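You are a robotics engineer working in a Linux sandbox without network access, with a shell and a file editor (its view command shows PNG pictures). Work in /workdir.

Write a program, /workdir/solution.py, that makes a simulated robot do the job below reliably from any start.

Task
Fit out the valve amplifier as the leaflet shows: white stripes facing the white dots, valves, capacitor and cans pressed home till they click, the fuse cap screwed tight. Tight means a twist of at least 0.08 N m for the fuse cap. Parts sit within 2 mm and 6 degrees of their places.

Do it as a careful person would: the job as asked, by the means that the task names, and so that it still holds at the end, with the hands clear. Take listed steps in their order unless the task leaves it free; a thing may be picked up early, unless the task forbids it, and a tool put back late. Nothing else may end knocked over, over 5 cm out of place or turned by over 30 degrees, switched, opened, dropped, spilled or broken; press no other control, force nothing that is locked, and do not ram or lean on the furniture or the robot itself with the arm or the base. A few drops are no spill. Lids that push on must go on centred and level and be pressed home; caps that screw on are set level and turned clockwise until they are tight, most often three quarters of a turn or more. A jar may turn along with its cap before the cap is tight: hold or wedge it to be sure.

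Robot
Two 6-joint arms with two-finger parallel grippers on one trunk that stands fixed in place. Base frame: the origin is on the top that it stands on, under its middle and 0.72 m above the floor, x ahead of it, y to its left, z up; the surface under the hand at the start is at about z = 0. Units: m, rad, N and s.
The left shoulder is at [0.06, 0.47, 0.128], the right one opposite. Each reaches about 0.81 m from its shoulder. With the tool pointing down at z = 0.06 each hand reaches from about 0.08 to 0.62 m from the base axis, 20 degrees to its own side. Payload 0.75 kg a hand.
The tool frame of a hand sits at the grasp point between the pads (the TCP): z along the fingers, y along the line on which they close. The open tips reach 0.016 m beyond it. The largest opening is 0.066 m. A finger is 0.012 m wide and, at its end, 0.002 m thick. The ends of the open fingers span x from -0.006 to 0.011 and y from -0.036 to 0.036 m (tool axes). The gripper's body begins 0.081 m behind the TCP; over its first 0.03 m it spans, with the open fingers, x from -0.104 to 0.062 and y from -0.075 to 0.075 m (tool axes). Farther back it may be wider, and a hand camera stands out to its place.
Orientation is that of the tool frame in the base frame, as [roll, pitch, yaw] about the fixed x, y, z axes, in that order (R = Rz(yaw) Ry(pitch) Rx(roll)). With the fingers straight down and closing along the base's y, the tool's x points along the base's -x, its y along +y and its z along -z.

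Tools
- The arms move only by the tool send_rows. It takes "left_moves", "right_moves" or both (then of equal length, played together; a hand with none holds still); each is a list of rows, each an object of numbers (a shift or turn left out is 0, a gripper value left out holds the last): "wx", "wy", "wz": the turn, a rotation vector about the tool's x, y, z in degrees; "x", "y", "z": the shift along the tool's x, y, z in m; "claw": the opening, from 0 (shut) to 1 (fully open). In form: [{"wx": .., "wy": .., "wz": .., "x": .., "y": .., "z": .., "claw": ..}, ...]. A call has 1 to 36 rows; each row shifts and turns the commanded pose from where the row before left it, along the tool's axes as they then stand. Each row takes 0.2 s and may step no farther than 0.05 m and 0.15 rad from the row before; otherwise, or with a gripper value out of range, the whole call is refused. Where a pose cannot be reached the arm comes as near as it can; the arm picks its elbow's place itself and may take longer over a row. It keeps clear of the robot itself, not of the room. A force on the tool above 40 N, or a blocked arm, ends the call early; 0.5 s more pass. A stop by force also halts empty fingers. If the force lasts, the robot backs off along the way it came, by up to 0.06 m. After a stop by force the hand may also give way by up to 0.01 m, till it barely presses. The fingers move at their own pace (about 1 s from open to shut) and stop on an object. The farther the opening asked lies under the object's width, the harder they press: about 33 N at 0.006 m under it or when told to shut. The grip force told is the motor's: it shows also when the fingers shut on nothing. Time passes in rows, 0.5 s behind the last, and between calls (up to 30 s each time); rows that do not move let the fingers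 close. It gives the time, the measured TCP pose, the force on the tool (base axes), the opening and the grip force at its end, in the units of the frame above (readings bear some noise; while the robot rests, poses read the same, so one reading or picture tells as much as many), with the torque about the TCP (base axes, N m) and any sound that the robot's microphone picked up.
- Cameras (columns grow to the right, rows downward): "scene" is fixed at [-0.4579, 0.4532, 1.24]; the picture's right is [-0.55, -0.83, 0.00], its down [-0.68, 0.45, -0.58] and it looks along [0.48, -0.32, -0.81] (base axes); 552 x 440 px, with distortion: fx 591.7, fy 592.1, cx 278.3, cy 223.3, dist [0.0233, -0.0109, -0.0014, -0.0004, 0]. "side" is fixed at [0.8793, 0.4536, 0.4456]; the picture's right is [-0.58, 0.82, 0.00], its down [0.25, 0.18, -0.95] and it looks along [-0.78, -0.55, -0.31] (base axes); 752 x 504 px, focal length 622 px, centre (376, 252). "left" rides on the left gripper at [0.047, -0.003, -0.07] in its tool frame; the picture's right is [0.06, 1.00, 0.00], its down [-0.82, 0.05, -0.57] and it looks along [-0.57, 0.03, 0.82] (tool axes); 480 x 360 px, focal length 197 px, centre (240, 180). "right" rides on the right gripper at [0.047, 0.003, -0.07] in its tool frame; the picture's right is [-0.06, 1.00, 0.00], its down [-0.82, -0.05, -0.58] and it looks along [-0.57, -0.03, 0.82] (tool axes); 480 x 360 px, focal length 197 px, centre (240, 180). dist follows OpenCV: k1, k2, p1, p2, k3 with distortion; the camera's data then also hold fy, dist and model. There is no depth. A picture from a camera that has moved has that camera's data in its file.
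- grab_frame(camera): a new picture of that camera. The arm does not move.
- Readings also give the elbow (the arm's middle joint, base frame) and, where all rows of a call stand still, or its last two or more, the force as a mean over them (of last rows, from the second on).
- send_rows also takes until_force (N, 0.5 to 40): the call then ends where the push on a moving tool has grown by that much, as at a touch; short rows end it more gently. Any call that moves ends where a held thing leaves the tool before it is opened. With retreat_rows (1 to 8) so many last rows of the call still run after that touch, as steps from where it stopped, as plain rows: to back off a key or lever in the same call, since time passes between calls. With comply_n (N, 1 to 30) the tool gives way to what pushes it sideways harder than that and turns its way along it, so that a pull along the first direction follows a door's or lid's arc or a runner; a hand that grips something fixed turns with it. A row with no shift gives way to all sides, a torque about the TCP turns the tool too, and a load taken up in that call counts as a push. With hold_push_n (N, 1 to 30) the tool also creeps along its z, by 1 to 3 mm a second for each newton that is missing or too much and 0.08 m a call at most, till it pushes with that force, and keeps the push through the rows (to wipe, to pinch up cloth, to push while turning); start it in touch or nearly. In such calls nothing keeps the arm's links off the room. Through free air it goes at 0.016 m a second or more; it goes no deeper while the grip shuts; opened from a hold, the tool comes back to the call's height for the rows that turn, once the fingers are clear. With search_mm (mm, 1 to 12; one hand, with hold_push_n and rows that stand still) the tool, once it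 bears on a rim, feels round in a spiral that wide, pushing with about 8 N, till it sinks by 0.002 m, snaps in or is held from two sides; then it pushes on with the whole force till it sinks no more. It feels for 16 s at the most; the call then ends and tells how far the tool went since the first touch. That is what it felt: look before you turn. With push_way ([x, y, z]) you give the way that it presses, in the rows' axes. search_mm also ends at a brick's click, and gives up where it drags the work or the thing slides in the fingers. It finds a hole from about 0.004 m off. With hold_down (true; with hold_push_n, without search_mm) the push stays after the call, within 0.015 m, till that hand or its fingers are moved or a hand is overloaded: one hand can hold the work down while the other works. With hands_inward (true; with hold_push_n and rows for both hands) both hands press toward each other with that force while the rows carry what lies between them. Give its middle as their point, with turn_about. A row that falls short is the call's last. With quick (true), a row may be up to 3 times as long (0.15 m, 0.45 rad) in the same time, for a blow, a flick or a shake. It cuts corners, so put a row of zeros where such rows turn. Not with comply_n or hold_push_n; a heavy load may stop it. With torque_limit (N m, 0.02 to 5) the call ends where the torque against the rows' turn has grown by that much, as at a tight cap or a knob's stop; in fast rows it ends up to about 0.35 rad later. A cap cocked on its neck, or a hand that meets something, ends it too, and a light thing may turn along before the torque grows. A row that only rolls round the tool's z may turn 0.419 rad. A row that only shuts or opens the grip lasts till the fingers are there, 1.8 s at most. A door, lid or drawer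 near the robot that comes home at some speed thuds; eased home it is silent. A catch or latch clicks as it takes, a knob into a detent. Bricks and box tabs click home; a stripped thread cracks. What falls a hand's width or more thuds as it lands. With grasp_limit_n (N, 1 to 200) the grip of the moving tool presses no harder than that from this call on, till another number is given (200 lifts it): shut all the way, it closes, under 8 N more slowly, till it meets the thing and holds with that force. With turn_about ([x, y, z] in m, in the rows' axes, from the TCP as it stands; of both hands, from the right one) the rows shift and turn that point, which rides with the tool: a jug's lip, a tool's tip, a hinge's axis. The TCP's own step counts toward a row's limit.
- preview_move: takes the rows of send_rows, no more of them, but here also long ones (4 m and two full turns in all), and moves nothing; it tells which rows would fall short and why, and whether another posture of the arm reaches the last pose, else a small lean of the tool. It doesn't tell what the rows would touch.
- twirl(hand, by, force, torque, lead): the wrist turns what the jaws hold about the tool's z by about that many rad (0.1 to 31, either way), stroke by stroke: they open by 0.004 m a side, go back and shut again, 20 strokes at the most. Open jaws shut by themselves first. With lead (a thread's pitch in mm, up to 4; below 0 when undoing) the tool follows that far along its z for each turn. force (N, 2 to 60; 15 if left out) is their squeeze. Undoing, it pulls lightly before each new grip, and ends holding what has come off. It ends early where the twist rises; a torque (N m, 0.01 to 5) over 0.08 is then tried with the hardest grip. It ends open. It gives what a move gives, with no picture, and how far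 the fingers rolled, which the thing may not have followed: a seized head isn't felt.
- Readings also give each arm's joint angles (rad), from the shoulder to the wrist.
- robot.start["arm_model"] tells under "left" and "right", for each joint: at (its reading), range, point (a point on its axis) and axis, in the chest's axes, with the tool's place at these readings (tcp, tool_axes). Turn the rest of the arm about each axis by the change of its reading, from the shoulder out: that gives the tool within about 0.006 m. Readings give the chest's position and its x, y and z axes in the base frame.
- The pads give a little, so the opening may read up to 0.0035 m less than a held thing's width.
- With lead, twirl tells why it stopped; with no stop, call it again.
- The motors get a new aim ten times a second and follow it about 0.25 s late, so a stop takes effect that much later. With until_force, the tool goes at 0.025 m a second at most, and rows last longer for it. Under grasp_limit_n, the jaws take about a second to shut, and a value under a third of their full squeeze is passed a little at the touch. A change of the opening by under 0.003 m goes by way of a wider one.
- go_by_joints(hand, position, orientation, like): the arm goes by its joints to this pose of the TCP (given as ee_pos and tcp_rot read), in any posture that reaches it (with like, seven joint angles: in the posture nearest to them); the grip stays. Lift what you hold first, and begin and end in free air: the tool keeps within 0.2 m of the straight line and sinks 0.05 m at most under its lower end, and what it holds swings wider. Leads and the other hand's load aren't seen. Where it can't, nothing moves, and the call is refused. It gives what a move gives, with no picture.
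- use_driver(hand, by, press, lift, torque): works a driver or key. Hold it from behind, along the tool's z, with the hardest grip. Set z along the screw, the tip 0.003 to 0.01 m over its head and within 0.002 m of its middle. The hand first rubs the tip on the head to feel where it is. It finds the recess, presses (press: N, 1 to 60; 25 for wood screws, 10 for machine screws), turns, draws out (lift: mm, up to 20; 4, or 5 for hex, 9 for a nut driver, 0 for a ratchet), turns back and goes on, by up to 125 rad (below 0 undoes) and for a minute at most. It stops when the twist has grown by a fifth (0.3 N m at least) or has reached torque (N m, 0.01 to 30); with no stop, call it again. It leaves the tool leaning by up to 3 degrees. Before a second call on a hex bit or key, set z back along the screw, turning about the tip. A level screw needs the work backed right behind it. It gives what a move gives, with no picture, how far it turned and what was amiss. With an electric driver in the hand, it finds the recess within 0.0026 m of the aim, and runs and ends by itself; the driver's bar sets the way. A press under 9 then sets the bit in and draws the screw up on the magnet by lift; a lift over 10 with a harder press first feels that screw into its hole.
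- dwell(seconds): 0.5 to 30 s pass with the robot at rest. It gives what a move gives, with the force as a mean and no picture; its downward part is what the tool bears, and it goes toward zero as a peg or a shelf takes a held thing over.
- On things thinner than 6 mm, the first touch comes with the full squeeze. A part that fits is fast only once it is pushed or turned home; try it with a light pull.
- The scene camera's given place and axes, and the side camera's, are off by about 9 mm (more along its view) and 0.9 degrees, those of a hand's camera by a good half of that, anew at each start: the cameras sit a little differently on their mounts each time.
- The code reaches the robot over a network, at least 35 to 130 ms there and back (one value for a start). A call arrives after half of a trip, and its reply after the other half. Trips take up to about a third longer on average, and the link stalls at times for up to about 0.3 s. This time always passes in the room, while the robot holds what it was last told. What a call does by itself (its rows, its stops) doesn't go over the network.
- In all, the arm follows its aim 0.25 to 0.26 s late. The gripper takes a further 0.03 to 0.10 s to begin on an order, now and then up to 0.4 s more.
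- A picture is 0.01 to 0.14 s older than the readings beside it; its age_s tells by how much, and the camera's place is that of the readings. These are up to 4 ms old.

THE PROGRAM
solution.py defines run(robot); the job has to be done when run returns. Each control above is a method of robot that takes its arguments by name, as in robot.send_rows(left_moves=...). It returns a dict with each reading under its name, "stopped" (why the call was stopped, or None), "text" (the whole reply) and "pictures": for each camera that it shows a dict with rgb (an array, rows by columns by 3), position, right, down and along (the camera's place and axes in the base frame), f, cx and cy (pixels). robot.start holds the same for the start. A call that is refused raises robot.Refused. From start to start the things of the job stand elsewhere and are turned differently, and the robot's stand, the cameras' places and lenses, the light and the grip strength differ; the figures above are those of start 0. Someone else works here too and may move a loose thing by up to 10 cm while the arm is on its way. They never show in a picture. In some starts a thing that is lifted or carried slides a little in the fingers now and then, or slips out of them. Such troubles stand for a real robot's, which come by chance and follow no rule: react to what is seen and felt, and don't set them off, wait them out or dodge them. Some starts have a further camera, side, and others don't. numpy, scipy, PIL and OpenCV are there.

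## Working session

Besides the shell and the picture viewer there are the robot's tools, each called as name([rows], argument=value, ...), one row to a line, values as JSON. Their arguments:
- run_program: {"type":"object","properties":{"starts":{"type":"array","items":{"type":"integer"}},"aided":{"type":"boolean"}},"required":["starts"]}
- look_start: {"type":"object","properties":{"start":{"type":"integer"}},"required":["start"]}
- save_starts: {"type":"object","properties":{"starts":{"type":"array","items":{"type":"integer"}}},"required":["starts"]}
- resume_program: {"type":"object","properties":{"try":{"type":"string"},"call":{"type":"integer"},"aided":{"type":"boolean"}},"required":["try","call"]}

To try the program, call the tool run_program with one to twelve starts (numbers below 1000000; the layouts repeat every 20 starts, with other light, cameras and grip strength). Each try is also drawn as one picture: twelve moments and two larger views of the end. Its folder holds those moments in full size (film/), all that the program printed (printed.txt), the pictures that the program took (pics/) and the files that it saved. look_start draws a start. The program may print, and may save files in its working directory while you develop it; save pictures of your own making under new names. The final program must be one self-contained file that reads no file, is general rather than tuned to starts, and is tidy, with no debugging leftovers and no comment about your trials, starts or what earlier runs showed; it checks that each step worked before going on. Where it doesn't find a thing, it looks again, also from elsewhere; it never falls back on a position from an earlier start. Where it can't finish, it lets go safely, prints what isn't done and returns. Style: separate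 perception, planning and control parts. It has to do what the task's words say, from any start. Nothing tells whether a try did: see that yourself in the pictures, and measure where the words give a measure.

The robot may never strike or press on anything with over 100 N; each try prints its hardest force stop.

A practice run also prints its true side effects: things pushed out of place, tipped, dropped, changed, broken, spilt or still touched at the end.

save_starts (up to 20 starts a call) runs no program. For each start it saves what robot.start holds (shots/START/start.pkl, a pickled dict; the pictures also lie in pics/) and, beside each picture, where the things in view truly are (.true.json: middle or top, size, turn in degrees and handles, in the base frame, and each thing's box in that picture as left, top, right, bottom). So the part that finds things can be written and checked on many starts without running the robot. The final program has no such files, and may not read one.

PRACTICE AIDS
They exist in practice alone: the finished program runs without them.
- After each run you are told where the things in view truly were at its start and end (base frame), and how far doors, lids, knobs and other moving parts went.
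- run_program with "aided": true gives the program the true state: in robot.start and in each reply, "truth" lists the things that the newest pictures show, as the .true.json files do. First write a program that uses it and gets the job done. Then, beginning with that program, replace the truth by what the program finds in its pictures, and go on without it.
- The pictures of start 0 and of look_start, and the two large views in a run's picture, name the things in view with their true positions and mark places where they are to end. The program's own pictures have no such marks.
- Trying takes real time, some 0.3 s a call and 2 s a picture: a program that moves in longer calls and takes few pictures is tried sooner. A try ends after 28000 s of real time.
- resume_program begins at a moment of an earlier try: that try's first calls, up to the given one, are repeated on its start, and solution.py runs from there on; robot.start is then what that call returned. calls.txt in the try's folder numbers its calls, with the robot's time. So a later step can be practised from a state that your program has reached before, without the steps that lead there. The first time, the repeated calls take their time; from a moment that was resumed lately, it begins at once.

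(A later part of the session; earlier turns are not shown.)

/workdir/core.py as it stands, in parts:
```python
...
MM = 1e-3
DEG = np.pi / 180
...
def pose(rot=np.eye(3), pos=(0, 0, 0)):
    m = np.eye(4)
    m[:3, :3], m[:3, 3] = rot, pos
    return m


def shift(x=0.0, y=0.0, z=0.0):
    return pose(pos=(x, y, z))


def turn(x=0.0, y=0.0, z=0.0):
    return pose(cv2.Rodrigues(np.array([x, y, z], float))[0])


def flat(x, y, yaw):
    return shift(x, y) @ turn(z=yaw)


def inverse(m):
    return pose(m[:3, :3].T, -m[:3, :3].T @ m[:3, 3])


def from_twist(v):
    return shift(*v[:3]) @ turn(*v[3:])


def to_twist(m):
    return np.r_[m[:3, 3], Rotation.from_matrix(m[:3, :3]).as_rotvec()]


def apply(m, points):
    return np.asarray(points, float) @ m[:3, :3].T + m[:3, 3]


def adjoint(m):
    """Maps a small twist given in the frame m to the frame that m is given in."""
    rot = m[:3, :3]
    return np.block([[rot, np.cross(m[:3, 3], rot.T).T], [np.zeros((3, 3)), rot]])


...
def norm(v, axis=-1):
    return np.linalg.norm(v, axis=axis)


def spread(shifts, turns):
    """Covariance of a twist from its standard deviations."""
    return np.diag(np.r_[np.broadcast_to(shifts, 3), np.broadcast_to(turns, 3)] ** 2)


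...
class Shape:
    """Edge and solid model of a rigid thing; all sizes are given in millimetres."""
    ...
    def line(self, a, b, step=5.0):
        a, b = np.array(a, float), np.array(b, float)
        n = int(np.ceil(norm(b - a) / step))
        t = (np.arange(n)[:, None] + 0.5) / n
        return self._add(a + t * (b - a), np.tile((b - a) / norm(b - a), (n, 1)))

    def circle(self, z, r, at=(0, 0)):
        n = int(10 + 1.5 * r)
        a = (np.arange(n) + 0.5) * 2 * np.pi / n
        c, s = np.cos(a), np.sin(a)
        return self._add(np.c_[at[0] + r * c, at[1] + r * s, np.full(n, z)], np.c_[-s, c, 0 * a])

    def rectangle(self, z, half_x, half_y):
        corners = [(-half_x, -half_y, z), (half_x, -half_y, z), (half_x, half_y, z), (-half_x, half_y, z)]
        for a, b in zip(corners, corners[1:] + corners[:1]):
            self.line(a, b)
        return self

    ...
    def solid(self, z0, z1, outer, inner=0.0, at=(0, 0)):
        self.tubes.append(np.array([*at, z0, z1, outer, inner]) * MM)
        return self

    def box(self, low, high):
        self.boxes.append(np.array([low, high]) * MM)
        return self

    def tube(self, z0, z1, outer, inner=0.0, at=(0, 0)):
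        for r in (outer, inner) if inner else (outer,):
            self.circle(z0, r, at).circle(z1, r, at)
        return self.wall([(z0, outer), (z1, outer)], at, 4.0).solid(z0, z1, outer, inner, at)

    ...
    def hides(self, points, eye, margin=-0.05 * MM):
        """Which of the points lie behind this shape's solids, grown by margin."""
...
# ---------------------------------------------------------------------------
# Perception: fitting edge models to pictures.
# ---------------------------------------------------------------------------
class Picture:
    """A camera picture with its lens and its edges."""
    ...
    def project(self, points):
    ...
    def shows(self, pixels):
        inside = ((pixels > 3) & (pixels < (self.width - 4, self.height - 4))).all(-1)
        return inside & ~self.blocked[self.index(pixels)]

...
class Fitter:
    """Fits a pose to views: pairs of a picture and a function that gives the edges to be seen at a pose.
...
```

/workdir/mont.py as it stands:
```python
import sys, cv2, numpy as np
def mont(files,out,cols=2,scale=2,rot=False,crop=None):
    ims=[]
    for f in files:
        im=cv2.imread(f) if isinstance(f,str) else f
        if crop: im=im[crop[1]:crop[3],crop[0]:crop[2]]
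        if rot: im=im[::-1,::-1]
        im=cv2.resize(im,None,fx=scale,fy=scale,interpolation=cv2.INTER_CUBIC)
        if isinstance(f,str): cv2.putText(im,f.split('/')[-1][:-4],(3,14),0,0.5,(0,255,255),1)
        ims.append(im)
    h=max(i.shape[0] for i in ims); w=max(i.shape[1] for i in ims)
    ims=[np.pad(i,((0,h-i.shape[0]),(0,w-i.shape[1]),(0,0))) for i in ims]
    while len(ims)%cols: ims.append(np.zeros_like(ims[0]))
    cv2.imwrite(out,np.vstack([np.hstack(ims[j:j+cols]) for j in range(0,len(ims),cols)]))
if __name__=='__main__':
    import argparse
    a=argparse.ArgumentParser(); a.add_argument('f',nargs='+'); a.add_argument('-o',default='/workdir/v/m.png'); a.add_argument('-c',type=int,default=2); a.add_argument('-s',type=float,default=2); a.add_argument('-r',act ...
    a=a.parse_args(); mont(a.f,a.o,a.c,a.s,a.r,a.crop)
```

```bash
cd /workdir; cat > src/25_models.py <<'E'
# ---------------------------------------------------------------------------
# The kit, in millimetres. A fixture's frame lies on the table under its middle, x to the right
# and y away from the robot. A part's frame lies at its foot; a stripe faces its -y.
# ---------------------------------------------------------------------------

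DECK = 57.0    # height of the chassis' top
BOARD = 9.0    # height of a board's top
OCTAL_SOCKETS = [(-56, 40), (0, 40), (56, 40)]
NOVAL_SOCKETS = [(0, -38), (56, -38), (112, -38)]
RING = (-64, -38)
FUSE_HOLDER = (-126, -38)


def chassis_shape():
    shape = Shape().rectangle(DECK, 158.5, 78.3).box((-158, -78, 0), (158, 78, DECK - 2))
    for at in OCTAL_SOCKETS:
        shape.tube(DECK, DECK + 12, 17.75, 11.3, at).circle(DECK, 4.1, (at[0], 16.2))
    for at in NOVAL_SOCKETS:
        shape.tube(DECK, DECK + 10.2, 12.5, 7.4, at)
    shape.tube(DECK, DECK + 12.3, 21.2, 19.1, RING)
    shape.tube(DECK, DECK + 10.7, 11.9, 0, FUSE_HOLDER).tube(DECK + 10.7, DECK + 19.9, 6.8, 4.6, FUSE_HOLDER)
    return shape.box((-157, 0, DECK), (-92, 78, 116)).box((92, 0, DECK), (157, 78, 110))


def large_board_shape():
    shape = Shape().rectangle(BOARD, 84.5, 104.5)
    for at in (-40, 68), (40, 68), (-40, 0):
        shape.tube(BOARD, 21.5, 15.5, 11.3, at)
    return shape.tube(BOARD, 23.4, 8.9, 4.8, (40, -68))


def small_board_shape():
    shape = Shape().rectangle(BOARD, 74.5, 104.5)
    for y in -66, 0, 66:
        shape.tube(BOARD, 16.5, 12, 7.4, (-34, y))
    return shape


def octal_valve_shape(dome_z, dome_r, top):
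    shape = Shape().tube(11.5, 31, 16.3).solid(31, dome_z, 10).solid(0, 11.5, 10)
    return shape.circle(dome_z, dome_r).solid(dome_z, top - 6, dome_r - 0.5)


def capacitor_shape():
    return Shape().tube(0, 58, 17.3).circle(58, 14).circle(44, 17.3).circle(48.5, 17.3)


def preamp_shape():
    return Shape().tube(44.5, 49, 10.3).solid(0, 44.5, 8)


def can_shape():
    return Shape().tube(0, 9, 15.7).tube(9, 63, 13.7).circle(63, 5.6)


class Kind:
    """A sort of part. grip is the height on it to which the fingertips come down."""

    def __init__(self, name, shape, radius, height, grip, striped=False):
        self.name, self.shape, self.striped = name, shape, striped
        self.radius, self.height, self.grip = radius * MM, height * MM, grip * MM


RECTIFIER = Kind("rectifier", octal_valve_shape(83.5, 12.6, 98), 19.5, 98, 56, striped=True)
OUTPUT = Kind("output valve", octal_valve_shape(77, 15, 91), 16.3, 91, 56, striped=True)
CAPACITOR = Kind("capacitor", capacitor_shape(), 17.3, 58, 28)
FUSE = Kind("fuse", Shape().tube(0, 32, 3), 3, 32, 22)
CAP = Kind("fuse cap", Shape().tube(0, 26, 12.1), 12.3, 26, 10)
PREAMP = Kind("preamp valve", preamp_shape(), 10.3, 53, 24)
CAN = Kind("can", can_shape(), 13.7, 63, 34)

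FINGERTIP = 16 * MM  # how far the tips reach beyond the TCP
OPENING = 66 * MM


def finger_corners(opening, side):
    """Near and far corner of a fingertip and the ends of the edges that rise from them, in mm (tool axes)."""
    corners = np.array([(8.98, 0.25, 16.04), (-0.84, -0.1, 15.18), (14.43, 13.54, -12), (-19.09, 4.96, -35)])
    return (corners + (0, opening / MM / 2, 0)) * (1, side, 1)


def fingers_shape(opening):
    shape = Shape()
    for side in 1, -1:
        near, far, near_end, far_end = finger_corners(opening, side)
        shape.line(near, far, 0.7).line(near, near_end, 1.2).line(far, far_end, 1.8)
    return shape


E
cat > src/40_scene.py <<'E'
# ---------------------------------------------------------------------------
# Perception: what lies where, as each hand sees it.
# ---------------------------------------------------------------------------

class Fixture:
    """The chassis or a board, with the parts that stand on it."""

    def __init__(self, name, shape):
        self.name, self.shape, self.parts = name, shape, []


class Part:
    """A loose part; place is its pose on its host, which is a fixture or a hand's eye."""

    def __init__(self, kind, host, place):
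        self.kind, self.host = kind, None
        self.put(host, place)

    def put(self, host, place):
        if self.host is not None:
            self.host.parts.remove(self)
        host.parts.append(self)
        self.host, self.place = host, place


def visible_edges(shown, others, eye):
    """Edges of the shown (shape, pose) pairs that none of these or of the others hides from the eye."""
    points, tangents, owners = [], [], []
    for k, (shape, where) in enumerate(shown):
        p, t = shape.outline(apply(inverse(where), eye))
        points.append(apply(where, p))
        tangents.append(t @ where[:3, :3].T)
        owners.append(np.full(len(p), k))
    points, tangents, owners = np.vstack(points), np.vstack(tangents), np.concatenate(owners)
    seen = np.ones(len(points), bool)
    for k, (shape, where) in enumerate(shown + others):
        back = inverse(where)
        seen &= (owners == k) | ~shape.hides(apply(back, points), apply(back, eye), 0.3 * MM)
    return points[seen], tangents[seen]


def fit_shapes(view, shown, others, guess, covariance, starts=3):
    """Fits the frame that carries the shown shapes. guess and others are given in the readings' frame."""
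    to_camera = inverse(view.camera)
    others = [(shape, to_camera @ where) for shape, where in others]

    def edges(where):
        back = inverse(where)
        return visible_edges(shown, [(shape, back @ other) for shape, other in others], back[:3, 3])

    fit = Fitter([(view.picture, edges)], to_camera @ guess, covariance).fit(starts)
    fit.pose = view.camera @ fit.pose
    fit.covariance = np.linalg.solve(np.eye(6) + covariance @ fit.information, covariance)
    return fit


class View:
    """A picture of a hand camera and the tool pose read with it."""

    def __init__(self, picture, tool, mount):
        self.picture, self.tool, self.camera = picture, tool, tool @ mount


class Track:
    """A fixture's pose in the frame of one arm's readings.

    The readings are off by an error that changes slowly with the posture. The track takes that
    error in, and grows less sure of it as the arm moves.
    """

    def __init__(self, where, covariance, tool):
        self.pose, self.covariance, self.tool = where, covariance, tool

    def covariance_at(self, tool):
        step = to_twist(inverse(self.tool) @ tool)
        way, angle = norm(step[:3]), norm(step[3:])
        drift = spread(0.5 * MM + 0.02 * way + 0.003 * angle, 0.2 * DEG + 0.06 * way + 0.01 * angle)
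        lever = adjoint(inverse(self.pose) @ tool)
        return self.covariance + lever @ drift @ lever.T


class Eye:
    """A hand camera: how it is mounted, where it sees the fixtures, and what the hand holds."""

    def __init__(self, robot, arm):
        self.robot, self.arm = robot, arm
        self.tracks, self.parts = {}, []
        self.given_mount = inverse(arm.tool) @ Picture(robot.start["pictures"][arm.name]).given_pose
        self.mount = self.given_mount

    def grab(self):
        return self.robot.grab_frame(camera=self.arm.name)["pictures"][self.arm.name]

    def calibrate(self, shots):
        """Finds the camera's true place from the fingers' outlines in (picture data, opening) pairs."""
        lever = adjoint(self.given_mount)
        covariance = lever @ spread(4.5 * MM, 0.4 * DEG) @ lever.T
        views = []
        for data, opening in shots:
            floor = int(0.4 * np.median(data["rgb"][20:120]))  # blanks the edges within the dark fingers
            shape = fingers_shape(opening)
            views.append((Picture(dict(data, rgb=np.maximum(data["rgb"], floor))),
                          lambda where, shape=shape: (shape.points, shape.tangents)))
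        fit = Fitter(views, inverse(self.given_mount), covariance).fit(6)
        self.mount = inverse(fit.pose)
        return fit.support

    def view(self, data, tool, opening):
        picture = Picture(data)
        mask = np.zeros(picture.blocked.shape, np.uint8)
        for side in 1, -1:
            near, far, near_end, far_end = picture.project(apply(inverse(self.mount), finger_corners(opening, side) * MM))
            outline = [near, far, far + 8 * (far_end - far), near + 12 * (near_end - near)]
            cv2.fillPoly(mask, [np.array(outline, np.int32)], 1)
        picture.blocked = cv2.dilate(mask, np.ones((7, 7))) > 0
        return View(picture, tool, self.mount)

    def look(self):
        return self.view(self.grab(), self.arm.tool, self.arm.opening)

    def where(self, part, tool=None):
        """A part's pose in the frame of this arm's readings."""
        if part.host is self:
            return (self.arm.tool if tool is None else tool) @ part.place
        return self.tracks[part.host].pose @ part.place

    def solids(self, view, without):
        """Shapes and poses of all known things but those named."""
        things = [(f.shape, t.pose) for f, t in self.tracks.items() if f not in without]
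        return things + [(p.kind.shape, self.where(p, view.tool))
                         for host in [self, *self.tracks] for p in host.parts if p not in without]

    def fit_fixture(self, fixture, view, guess, covariance, starts=3):
        shown = [(fixture.shape, np.eye(4))] + [(p.kind.shape, p.place) for p in fixture.parts]
        return fit_shapes(view, shown, self.solids(view, [fixture, *fixture.parts]), guess, covariance, starts)

    def follow(self, fixture, view):
        """Brings a fixture's track up to date."""
        track = self.tracks[fixture]
        fit = self.fit_fixture(fixture, view, track.pose, track.covariance_at(view.tool))
        if fit.support > 0.3:
            self.tracks[fixture] = Track(fit.pose, fit.covariance, view.tool)
        return fit

    def fit_part(self, part, view, covariance, starts=3):
        return fit_shapes(view, [(part.kind.shape, np.eye(4))], self.solids(view, [part]),
                          self.where(part, view.tool), covariance, starts)


E
cat > src/50_arm.py <<'E'
# ---------------------------------------------------------------------------
# Control: moving one arm by its readings.
# ---------------------------------------------------------------------------

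class Arm:
    """One arm and its latest readings."""

    def __init__(self, robot, name):
        self.robot, self.name = robot, name
        self._read(robot.start)

    def _read(self, reply):
        value = lambda key: np.array(reply[f"{self.name}_{key}"], float)
        self.tool = pose(Rotation.from_euler("xyz", value("tcp_rot")).as_matrix(), value("ee_pos"))
        self.opening, self.force = float(value("gripper_width")), value("wrist_force")
        self.joints = value("joint angles")
        self.reply, self.stopped = reply, reply["stopped"]
        return reply

    def send(self, rows, **options):
        return self._read(self.robot.send_rows(**{self.name + "_moves": rows}, **options))

    def jump(self, target):
        """Goes through free air by the joints."""
        angles = Rotation.from_matrix(target[:3, :3]).as_euler("xyz")
        return self._read(self.robot.go_by_joints(hand=self.name, position=target[:3, 3].tolist(),
                                                  orientation=angles.tolist()))

    @staticmethod
    def rows(start, end, stride):
        """Rows that lead straight from one pose to another."""
        way = to_twist(inverse(start) @ end)
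        count = max(int(np.ceil(max(norm(way[:3]) / stride, norm(way[3:]) / 0.14))), 1)
        poses = [from_twist(way * k / count) for k in range(count + 1)]
        steps = [to_twist(inverse(a) @ b) for a, b in zip(poses, poses[1:])]
        return [dict(zip(("x", "y", "z", "wx", "wy", "wz"), np.r_[s[:3], s[3:] / DEG].tolist())) for s in steps]

    def move(self, *targets, stride=0.03, opening=None, rest=1, **options):
        """Goes from the pose read through the targets."""
        path = [self.tool, *targets]
        rows = [row for a, b in zip(path, path[1:]) for row in self.rows(a, b, stride)] + [{} for _ in range(rest)]
        if opening is not None:
            rows[0]["claw"] = min(opening / OPENING, 1.0)
        return self.send(rows, **options)

    def grip(self, opening, **options):
        return self.send([{"claw": min(opening / OPENING, 1.0)}], **options)


E
cat > dbg.py <<'E'
# ---- development helpers -------------------------------------------------
import pickle, time
def show(m):
    v=to_twist(m); return 'mm %s deg %s'%(np.round(v[:3]*1e3,1),np.round(np.degrees(v[3:]),1))
def overlay(view,things,scale=2,gamma=0.7,hide=()):
    pic=view.picture
    im=((pic.rgb[...,::-1]/255.)**gamma*255).astype(np.uint8); im=cv2.resize(im,None,fx=scale,fy=scale,interpolation=cv2.INTER_CUBIC)
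    if things:
        P,_=visible_edges(list(things),list(hide),view.camera[:3,3]); q=apply(inverse(view.camera),P); q=q[q[:,2]>0.005]; u=pic.project(q); u=u[pic.shows(u)]
        for p in u: cv2.circle(im,tuple(np.round((p+.5)*scale-.5).astype(int).tolist()),1 if scale>2 else 0,(0,255,0),-1)
    return im[::-1,::-1].copy()
def truth_pose(truth,name):
    t=[t for t in truth if name in t['name']][0]; return flat(t['centre'][0],t['centre'][1],np.radians(t['yaw']))
def down(x,y,z,yaw=0,pitch=0):
    return shift(x,y,z)@turn(z=yaw*DEG)@turn(y=pitch*DEG)@turn(y=np.pi)
def kit():
    C,L,S=Fixture('chassis',chassis_shape()),Fixture('large',large_board_shape()),Fixture('small',small_board_shape())
    at=lambda x,y,z,a=0: shift(x*MM,y*MM,z*MM)@turn(z=a*DEG)
    P=[Part(RECTIFIER,L,at(-40,68,10,40)),Part(OUTPUT,L,at(40,68,10,-55)),Part(OUTPUT,L,at(-40,0,10,25)),Part(CAPACITOR,L,at(40,0,9)),Part(FUSE,L,at(40,-68,9)),Part(CAP,L,at(-40,-68,9))]
    P+=[Part(PREAMP,S,at(-34,y,10)) for y in (-66,0,66)]+[Part(CAN,S,at(34,y,9)) for y in (-66,0,66)]
    return C,L,S,P
E
cat > build.sh <<'E'
#!/bin/bash
cd /workdir; cat src/[0-8]*.py > core.py; cat core.py dbg.py > dcore.py; cat dcore.py $1 > solution.py
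E
cat > t1.py <<'E'
from dcore import *
import mont
s,Lg=pickle.load(open('runs/005_start6/log.pkl','rb'))
class R: start=s
mounts={c['name']:c['C'] for c in pickle.load(open('f3.pkl','rb'))}
C,L,S,P=kit(); out=[]
for h in ('left','right'):
    arm=Arm(R,h); eye=Eye(R,arm); G=[l for l in Lg if l['h']==h and l['g'] is not None]
    for k in range(0,len(G)-6,5):
        t=time.time(); su=eye.calibrate([(l['g'],l['r'][h+'_gripper_width']) for l in G[k:k+7:3]]); print(h,k,round(su,2),show(inverse(mounts[6,h])@eye.mount),round(time.time()-t,1))
    eye.mount=mounts[6,h]
    for l in G[::3]:
        arm._read(l['r']); v=eye.view(l['g'],arm.tool,arm.opening)
        F,n=(C,'chassis') if abs(arm.tool[1,3])<0.2 else (L,'large v') if h=='left' else (S,'small v')
        if F not in eye.tracks:
            X=truth_pose(s['truth'],n); A=adjoint(inverse(X)@arm.tool@shift(z=-.1)); eye.tracks[F]=Track(X,A@spread(6e-3,2*DEG)@A.T,arm.tool)
        o=eye.tracks[F].pose; t=time.time(); f=eye.follow(F,v); print(F.name,'%.2f %d'%(f.support,f.count),show(inverse(o)@f.pose),round(time.time()-t,2)); last=overlay(v,eye.solids(v,[]))
    out.append(last)
mont.mont(out,'v/a.png',2,1)
E
./build.sh /dev/null; python3 t1.py
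```

```text
left 0 0.89 mm [-0.2  0.2 -0.3] deg [0.1 0.1 0. ] 1.3
left 5 0.85 mm [-0.2  0.3 -0.4] deg [0.1 0.1 0. ] 1.2
left 10 0.67 mm [-0.1  0.2 -0.3] deg [0.  0.1 0. ] 0.9
left 15 0.75 mm [-0.1  0.3 -0.3] deg [0.1 0.1 0.1] 0.9
chassis 0.82 624 mm [ 4.6 -0.8 -0.7] deg [ 1.2 -0.7  0.9] 0.69
chassis 0.81 467 mm [0.3 3.1 1.1] deg [-0.1 -0.1 -0.3] 1.15
chassis 0.80 660 mm [-1.7 -0.4 -1.4] deg [-0.2  0.7  0.2] 0.66
chassis 0.78 602 mm [ 0.2 -0.8  0.8] deg [-0.1 -0.2 -0. ] 0.67
chassis 0.82 646 mm [0.8 1.3 0.6] deg [ 0.4 -0.3 -0. ] 0.74
large 0.78 573 mm [2.3 1.4 0.5] deg [ 1.2 -0.4  1.2] 0.99
large 0.80 531 mm [-3.8  0.9 -0.5] deg [-0.3  0.9  0.1] 1.07
large 0.77 631 mm [ 3.1 -1.8  0.9] deg [ 0.1 -0.7  0.1] 1.04
right 0 0.85 mm [ 0.1  0.3 -0.4] deg [ 0.1 -0.1  0. ] 0.8
right 5 0.82 mm [ 0.1  0.3 -0.3] deg [ 0.1 -0.1  0. ] 0.8
right 10 0.82 mm [ 0.1  0.4 -0.3] deg [ 0.1 -0.1 -0. ] 0.7
right 15 0.94 mm [ 0.1  0.4 -0.3] deg [ 0.2 -0.1 -0. ] 0.8
chassis 0.85 679 mm [-11.8   1.6   2.6] deg [ 1.4  1.8 -1.2] 0.79
chassis 0.82 776 mm [-0.4 -2.5 -1.9] deg [-0.6  0.4  0.3] 0.83
chassis 0.81 562 mm [0.4 1.5 2.2] deg [ 0.3 -0.1 -0.1] 0.79
chassis 0.85 418 mm [-0.4  1.2 -1. ] deg [0.6 0.2 0.2] 0.83
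chassis 0.82 687 mm [-3.2 -0.  -1.2] deg [-0.4 -0.2 -0. ] 0.85
small 0.77 713 mm [-10.9   3.3  -0. ] deg [ 1.6  2.1 -0.3] 1.16
small 0.77 685 mm [ 0.9 -0.  -0.2] deg [ 0.1 -0.1 -0.3] 0.95
small 0.76 731 mm [0.2 0.4 1.1] deg [-0.  -0.2 -0.5] 1.02
```

View /workdir/v/a.png

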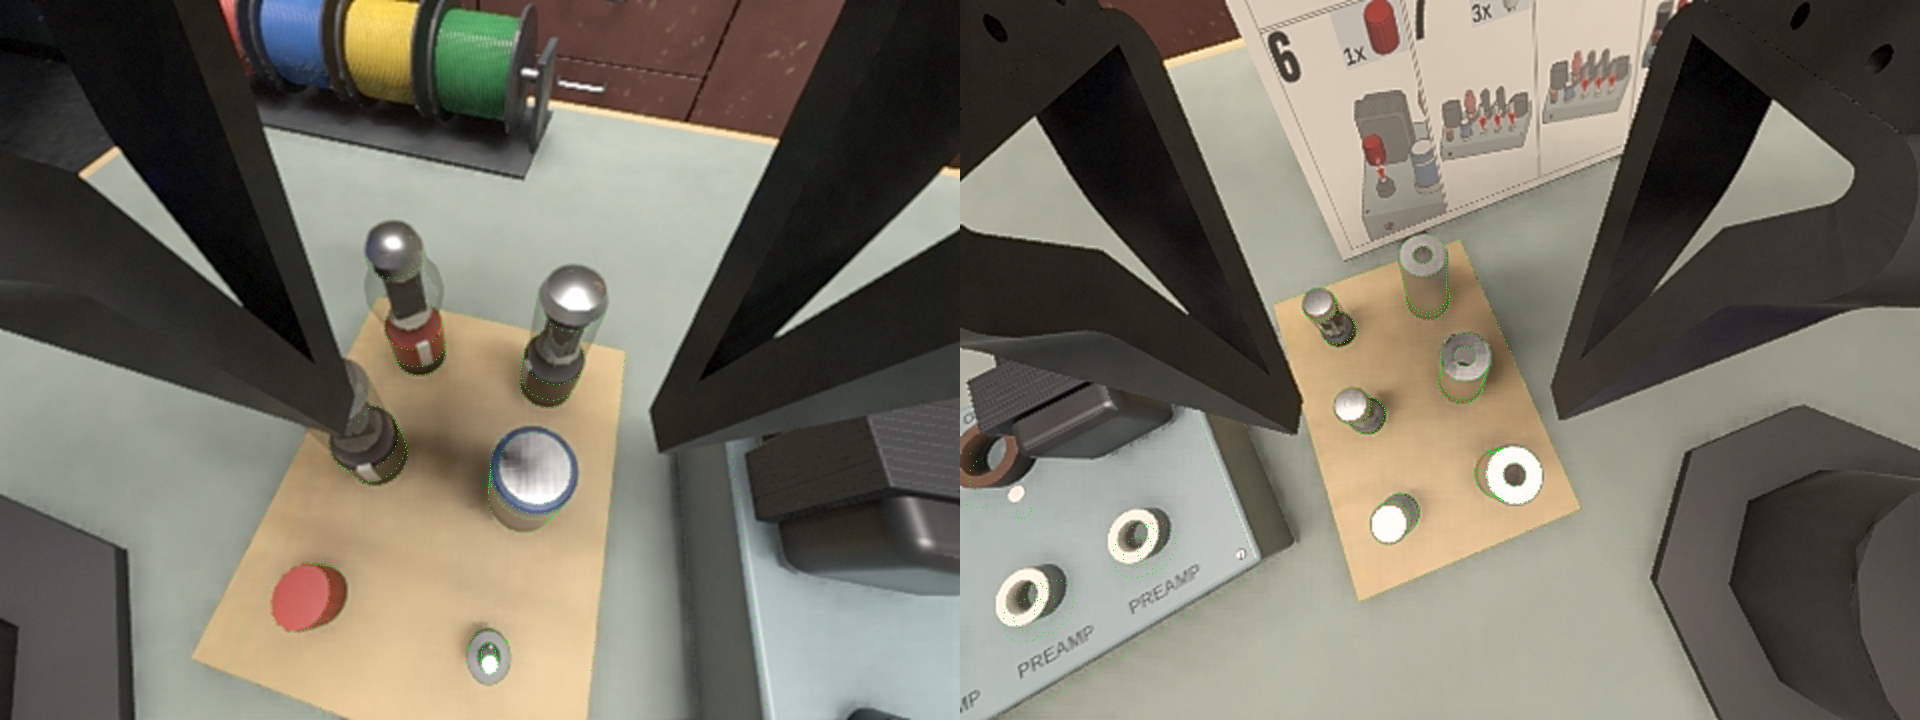

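```bash
cd /workdir; cat > exp3.py <<'E'
LOG=[]
def grasp_frame(kind,x=2*MM):
    return pose(np.array([[0,-1,0],[-1,0,0],[0,0,-1.]]).T,(0,0,kind.grip+FINGERTIP))@shift(x=-x)
def run(robot):
    try: main(robot)
    finally: pickle.dump((robot.start,LOG),open('log.pkl','wb'))
def main(robot):
    C,L,S,P=kit(); tr=robot.start['truth']
    at=lambda xy,z: shift(xy[0]*MM,xy[1]*MM,(DECK+z)*MM)
    seats=[(at(OCTAL_SOCKETS[i],.5),11.5) for i in range(3)]+[(at(RING,0),12.3),(at(FUSE_HOLDER,1),19),(at(FUSE_HOLDER,11),9)]+[(at(x,3.7),6.5) for x in NOVAL_SOCKETS]+[(at(x,0),10.2) for x in NOVAL_SOCKETS]
    arms={h:Arm(robot,h) for h in ('left','right')}; eyes={h:Eye(robot,arms[h]) for h in arms}
    def look(F,tag,part=None):
        d=eye.grab(); v=eye.view(d,arm.tool,arm.opening); o=eye.tracks[F].pose; f=eye.follow(F,v); s='  look %s %.2f %s'%(tag,f.support,show(inverse(o)@f.pose)); g=None
        if part is not None:
            cov=spread([1.5e-3,1.5e-3,1e-3],[2*DEG,1*DEG,1e-5]) if part.host is eye else spread([1.5e-3,1.5e-3,1e-5],1e-5)
            o=eye.where(part); g=eye.fit_part(part,v,cov); s+=' part %.2f/%d %s'%(g.support,g.count,show(inverse(o)@g.pose))
            if g.support>0.3: part.place=part.place@inverse(o)@g.pose
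        print(s); LOG.append(dict(tag=tag,h=arm.name,d=d,r=arm.reply,mount=eye.mount,track=eye.tracks[F].pose,F=F.name,kind=cur.kind.name,part=eye.where(cur)))
        cv2.imwrite('o%03d_%s.jpg'%(len(LOG),tag),overlay(v,eye.solids(v,[])))
    def reach(target,tol,n=5):
        es=[]
        for k in range(n):
            arm.move(target); e=target[:3,3]-arm.tool[:3,3]; es.append(str(np.round(e*1e3,1)))
            if arm.stopped: print('STOP',arm.stopped)
            if norm(e*[1,1,.4])<tol: break
        print('  reach',' '.join(es))
    def tell(tag): print(' ',tag,'w %.1f'%(arm.opening*1e3),'F',arm.force,arm.stopped,'|',' '.join(l for l in arm.reply['text'].split('\n') if not l.startswith(('left_','right_','chest','clock'))and 'joints allow' not in l))
    for h,B,n in (('left',L,'large v'),('right',S,'small v')):
        arm,eye=arms[h],eyes[h]; shots=[]
        for F,n,w in ((C,'chassis',66),(B,n,40),(B,n,20)):
            X=truth_pose(tr,n); arm.jump(down(X[0,3]+.04,X[1,3]+(0 if F is B else .08 if h=='left' else -.08),.22,0,20)); arm.grip(w*MM); shots.append((eye.grab(),arm.opening,arm.tool,F,X))
        print('calib',eye.calibrate([s[:2] for s in shots]),show(inverse(eye.given_mount)@eye.mount))
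        for d,w,tool,F,X in shots[:2]:
            A=adjoint(inverse(X)@tool@shift(z=-.1)); eye.tracks[F]=Track(X,A@spread(6e-3,2*DEG)@A.T,tool); print(F.name,eye.follow(F,eye.view(d,tool,w)).support)
    for k in (0,1,3,4,6,9):
        part=cur=P[k]; seat,depth=seats[k]; depth*=MM; B=part.host; h='left' if B is L else 'right'; arm,eye=arms[h],eyes[h]; kind=part.kind
        print('==',k,kind.name); G=grasp_frame(kind)
        goal=lambda up: eye.where(part)@shift(z=up)@G
        arm.move(shift(z=.22-goal(0)[2,3])@goal(0),opening=2*kind.radius+20*MM)
        over=kind.height-kind.grip+15*MM
        reach(goal(over),3e-3,2); look(B,'over',part); reach(goal(over-10*MM),1.5e-3,3)
        reach(goal(0),1.5e-3,1); look(B,'at',part); reach(goal(0),1e-3)
        arm.grip(0); arm.send([{},{}]); tell('grip'); look(B,'gripped',part)
        part.put(eye,inverse(arm.tool)@eye.where(part)); print('  in hand',show(G@part.place))
        arm.move(arm.tool@shift(z=-.03),stride=.01); tell('lift'); look(B,'lifted',part)
        foot=lambda up: eye.tracks[C].pose@seat@shift(z=depth+up)@inverse(part.place)
        high=lambda X: shift(z=.17+kind.grip+FINGERTIP-X[2,3])@X
        arm.move(high(arm.tool),high(foot(0)));  tell('carry')
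        if 'side' in robot.start['pictures']: robot.grab_frame(camera='side')
        reach(foot(.03),3e-3,1); look(C,'high',part)
        reach(foot(.008),1.5e-3,3); look(C,'low',part)
        reach(foot(.003),.6e-3,8); look(C,'low2',part)
        rel=lambda: show(inverse(eye.tracks[C].pose@seat)@eye.where(part))
        print('  foot',rel())
        for n in (4,8,15,25):
            arm.send([{}]*8,hold_push_n=n); tell('push%d'%n); print('  foot',rel())
            if n in(8,25): look(C,'push%d'%n,part); print('  foot',rel())
        arm.grip(2*kind.radius+8*MM); tell('open'); part.put(C,seat)
        arm.move(arm.tool@shift(z=-over),stride=.015); look(C,'done',part)
        print('  truth',[(t['name'],t['centre'],t['yaw'],t['tilt'],t['foot_top_z']) for t in arm.reply.get('truth',[]) if kind.name.split()[0] in t['name']])
        X=eye.tracks[B].pose; arm.move(shift(z=.22-arm.tool[2,3])@arm.tool,down(X[0,3],X[1,3],.22))
E
./build.sh exp3.py
```

```text
(no output)
```

run_program(starts=[0], aided=true)

```text
start 0: the program ran to its end; ended at 373 s after 260 calls; force stops 0; side effects: none; picture: runs/007_start0/film.png
truly, at the start (base frame, m): amplifier chassis middle [0.189, -0.002, 0.058], turned -98.0 degrees; ceramic fuse middle [0.142, 0.24, 0.025], turned -90.0 degrees; rectifier valve middle [0.278, 0.32, 0.059], turned -50.0 degrees; output valve middle [0.278, 0.24, 0.056], turned -145.0 degrees; output valve middle [0.21, 0.32, 0.056], turned -65.0 degrees; smoothing capacitor middle [0.21, 0.24, 0.038], turned -90.0 degrees; fuse cap middle [0.142, 0.32, 0.022], turned -90.0 degrees; preamp valve middle [0.147, -0.245, 0.037], turned -87.0 degrees; preamp valve middle [0.212, -0.241, 0.037], turned -87.0 degrees; preamp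 valve middle [0.278, -0.238, 0.037], turned -87.0 degrees; screening can middle [0.15, -0.313, 0.041], turned -87.0 degrees; screening can middle [0.216, -0.309, 0.041], turned -87.0 degrees; screening can middle [0.282, -0.306, 0.041], turned -87.0 degrees; large valve board middle [0.21, 0.28, 0.012], turned -90.0 degrees; small valve board middle [0.214, -0.275, 0.009], turned -87.0 degrees; amplifier leaflet middle [0.453, -0.352, 0.133], turned -86.0 degrees
truly, at the end (base frame, m): amplifier chassis middle [0.189, -0.002, 0.058], turned -98.0 degrees; ceramic fuse middle [0.169, 0.128, 0.072], turned -98.0 degrees; rectifier valve middle [0.236, 0.048, 0.106], turned -98.0 degrees; output valve middle [0.228, -0.008, 0.103], turned -98.0 degrees; output valve middle [0.208, 0.322, 0.056], turned -65.0 degrees; smoothing capacitor middle [0.16, 0.067, 0.085], turned -98.0 degrees; fuse cap middle [0.14, 0.321, 0.022], turned -90.0 degrees; preamp valve middle [0.151, 0.003, 0.086], turned -98.0 degrees; preamp valve middle [0.211, -0.244, 0.037], turned -86.0 degrees; preamp valve middle [0.276, -0.239, 0.037], turned -86.0 degrees; screening can middle [0.151, 0.003, 0.089], turned -98.0 degrees; screening can middle [0.216, -0.312, 0.041], turned -86.0 degrees; screening can middle [0.282, -0.306, 0.041], turned -86.0 degrees; large valve board middle [0.208, 0.282, 0.012], turned -90.0 degrees; small valve board middle [0.213, -0.278, 0.009], turned -86.0 degrees; amplifier leaflet middle [0.453, -0.352, 0.133], turned -86.0 degrees
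 0.112]), ('preamp valve', [0.211, -0.244, 0.037], -86.0, 0, [0.01, 0.063]), ('preamp valve', [0.276, -0.239, 0.037], -86.0, 0, [0.01, 0.063])]
== 9 can
  reach [ 0.1  4.4 -2.1] [0.2 2.4 3. ]
  look over 0.63 mm [-0.5  3.6  3. ] deg [0.5 0.  0.2] part 0.45/128 mm [ 0.  -0.2 -0. ] deg [0. 0. 0.]
  reach [-1.1 -2.5 -1. ] [-0.3 -1.1  0.5]
  reach [ 0.5  0.1 -2.2]
  look at 0.63 mm [ 1.3 -0.9 -0. ] deg [-0.1 -0.1 -0.1] part 0.38/127 mm [-0.1 -0.  -0. ] deg [0. 0. 0.]
  reach [-0.7  0.6  0.8]
  grip w 30.0 F [0.8 1.4 6.7] None | 
  look gripped 0.65 mm [ 0.1 -0.2  0.2] deg [0.  0.1 0. ] part 0.35/103 mm [ 0.1  0.  -0. ] deg [-0.  0.  0.]
  in hand mm [-0.4 -0.6  1.4] deg [-0.2  0.2  0.1]
  lift w 30.0 F [ 1.1  0.3 -5.2] None | 
  look lifted 0.80 mm [-0.9  0.9 -0.3] deg [ 0.  -0.   0.1] part 0.50/105 mm [ 0.2  0.2 -0.7] deg [-0.6  0.  -0. ]
  carry w 30.0 F [-1.7 -9.6 -4.8] None | 
  reach [ 2.4 -3.2  3.7]
  look high 0.66 mm [-1.2 -1.2 -0.5] deg [-0.3 -0.   0.1] part 0.53/105 mm [ 0.   0.1 -0.3] deg [-0.2  0.1 -0. ]
  reach [1.6 0.5 2.8] [-0.1  1.1  2.5]
  look low 0.64 mm [0.8 0.8 0.4] deg [0.1 0.1 0.1] part 0.49/105 mm [-0.  -0.   0.1] deg [-0.  0.  0.]
  reach [ 0.1  0.  -3.2] [-1.3 -1.5 -1.5] [-1.1  0.3  1.5] [-1.1  0.6  1.3] [-0.5  1.2 -1.6] [-0.5  0.1 -1.7] [ 0.4 -0.9 -1.8] [ 0.4 -1.3 -0.9]
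  look low2 0.61 mm [ 0.1 -0.2 -0.1] deg [ 0. -0.  0.] part 0.53/105 mm [-0.   0.  -0.1] deg [0.  0.1 0. ]
  foot mm [-1.7 -0.5 14. ] deg [-0.1  0.5  0.3]
  push4 w 30.0 F [ 0.4 -0.7  8.1] None | 
  foot mm [-3.1 -0.4  9.1] deg [-0.2  1.2  0.3]
  push8 w 30.0 F [ 0.4 -0.6  8.1] None | 
  foot mm [-3.2 -0.4  9.1] deg [-0.2  1.2  0.3]
  look push8 0.60 mm [0.1 0.  0.1] deg [0. 0. 0.] part 0.56/106 mm [0.6 0.  0.3] deg [-0.  -0.9 -0. ]
  foot mm [-2.7 -0.4  9.3] deg [-0.2  0.3  0.3]
  push15 w 30.0 F [ 0.1 -1.6 16.5] None | 
  foot mm [-3.1  0.1  8.9] deg [-0.2  0.8  0.2]
  push25 w 30.1 F [-1.  -8.6 20. ] None | 
  foot mm [-2.5  0.2 -7.1] deg [-0.2  0.8  0.2]
  look push25 0.51 mm [ 0.9 -0.1  0.4] deg [ 0. -0.  0.] part 0.30/81 mm [0.  0.7 1.1] deg [-4.8  0.2  0. ]
  foot mm [-3.3  1.1 -6.4] deg [-5.1  1.   0.2]
  open w 34.8 F [ 1.1 -0.3  3.7] None | 
  look done 0.55 mm [-0.8  0.3 -0.3] deg [-0.1  0.1 -0. ] part 0.48/120 mm [0.2 1.2 0. ] deg [-0.  0. -0.]
  truth [('screening can', [0.151, 0.003, 0.089], -98.0, 0, [0.058, 0.121]), ('screening can', [0.216, -0.312, 0.041], -86.0, 0, [0.009, 0.072]), ('screening can', [0.282, -0.306, 0.041], -86.0, 0, [0.009, 0.072])]
```

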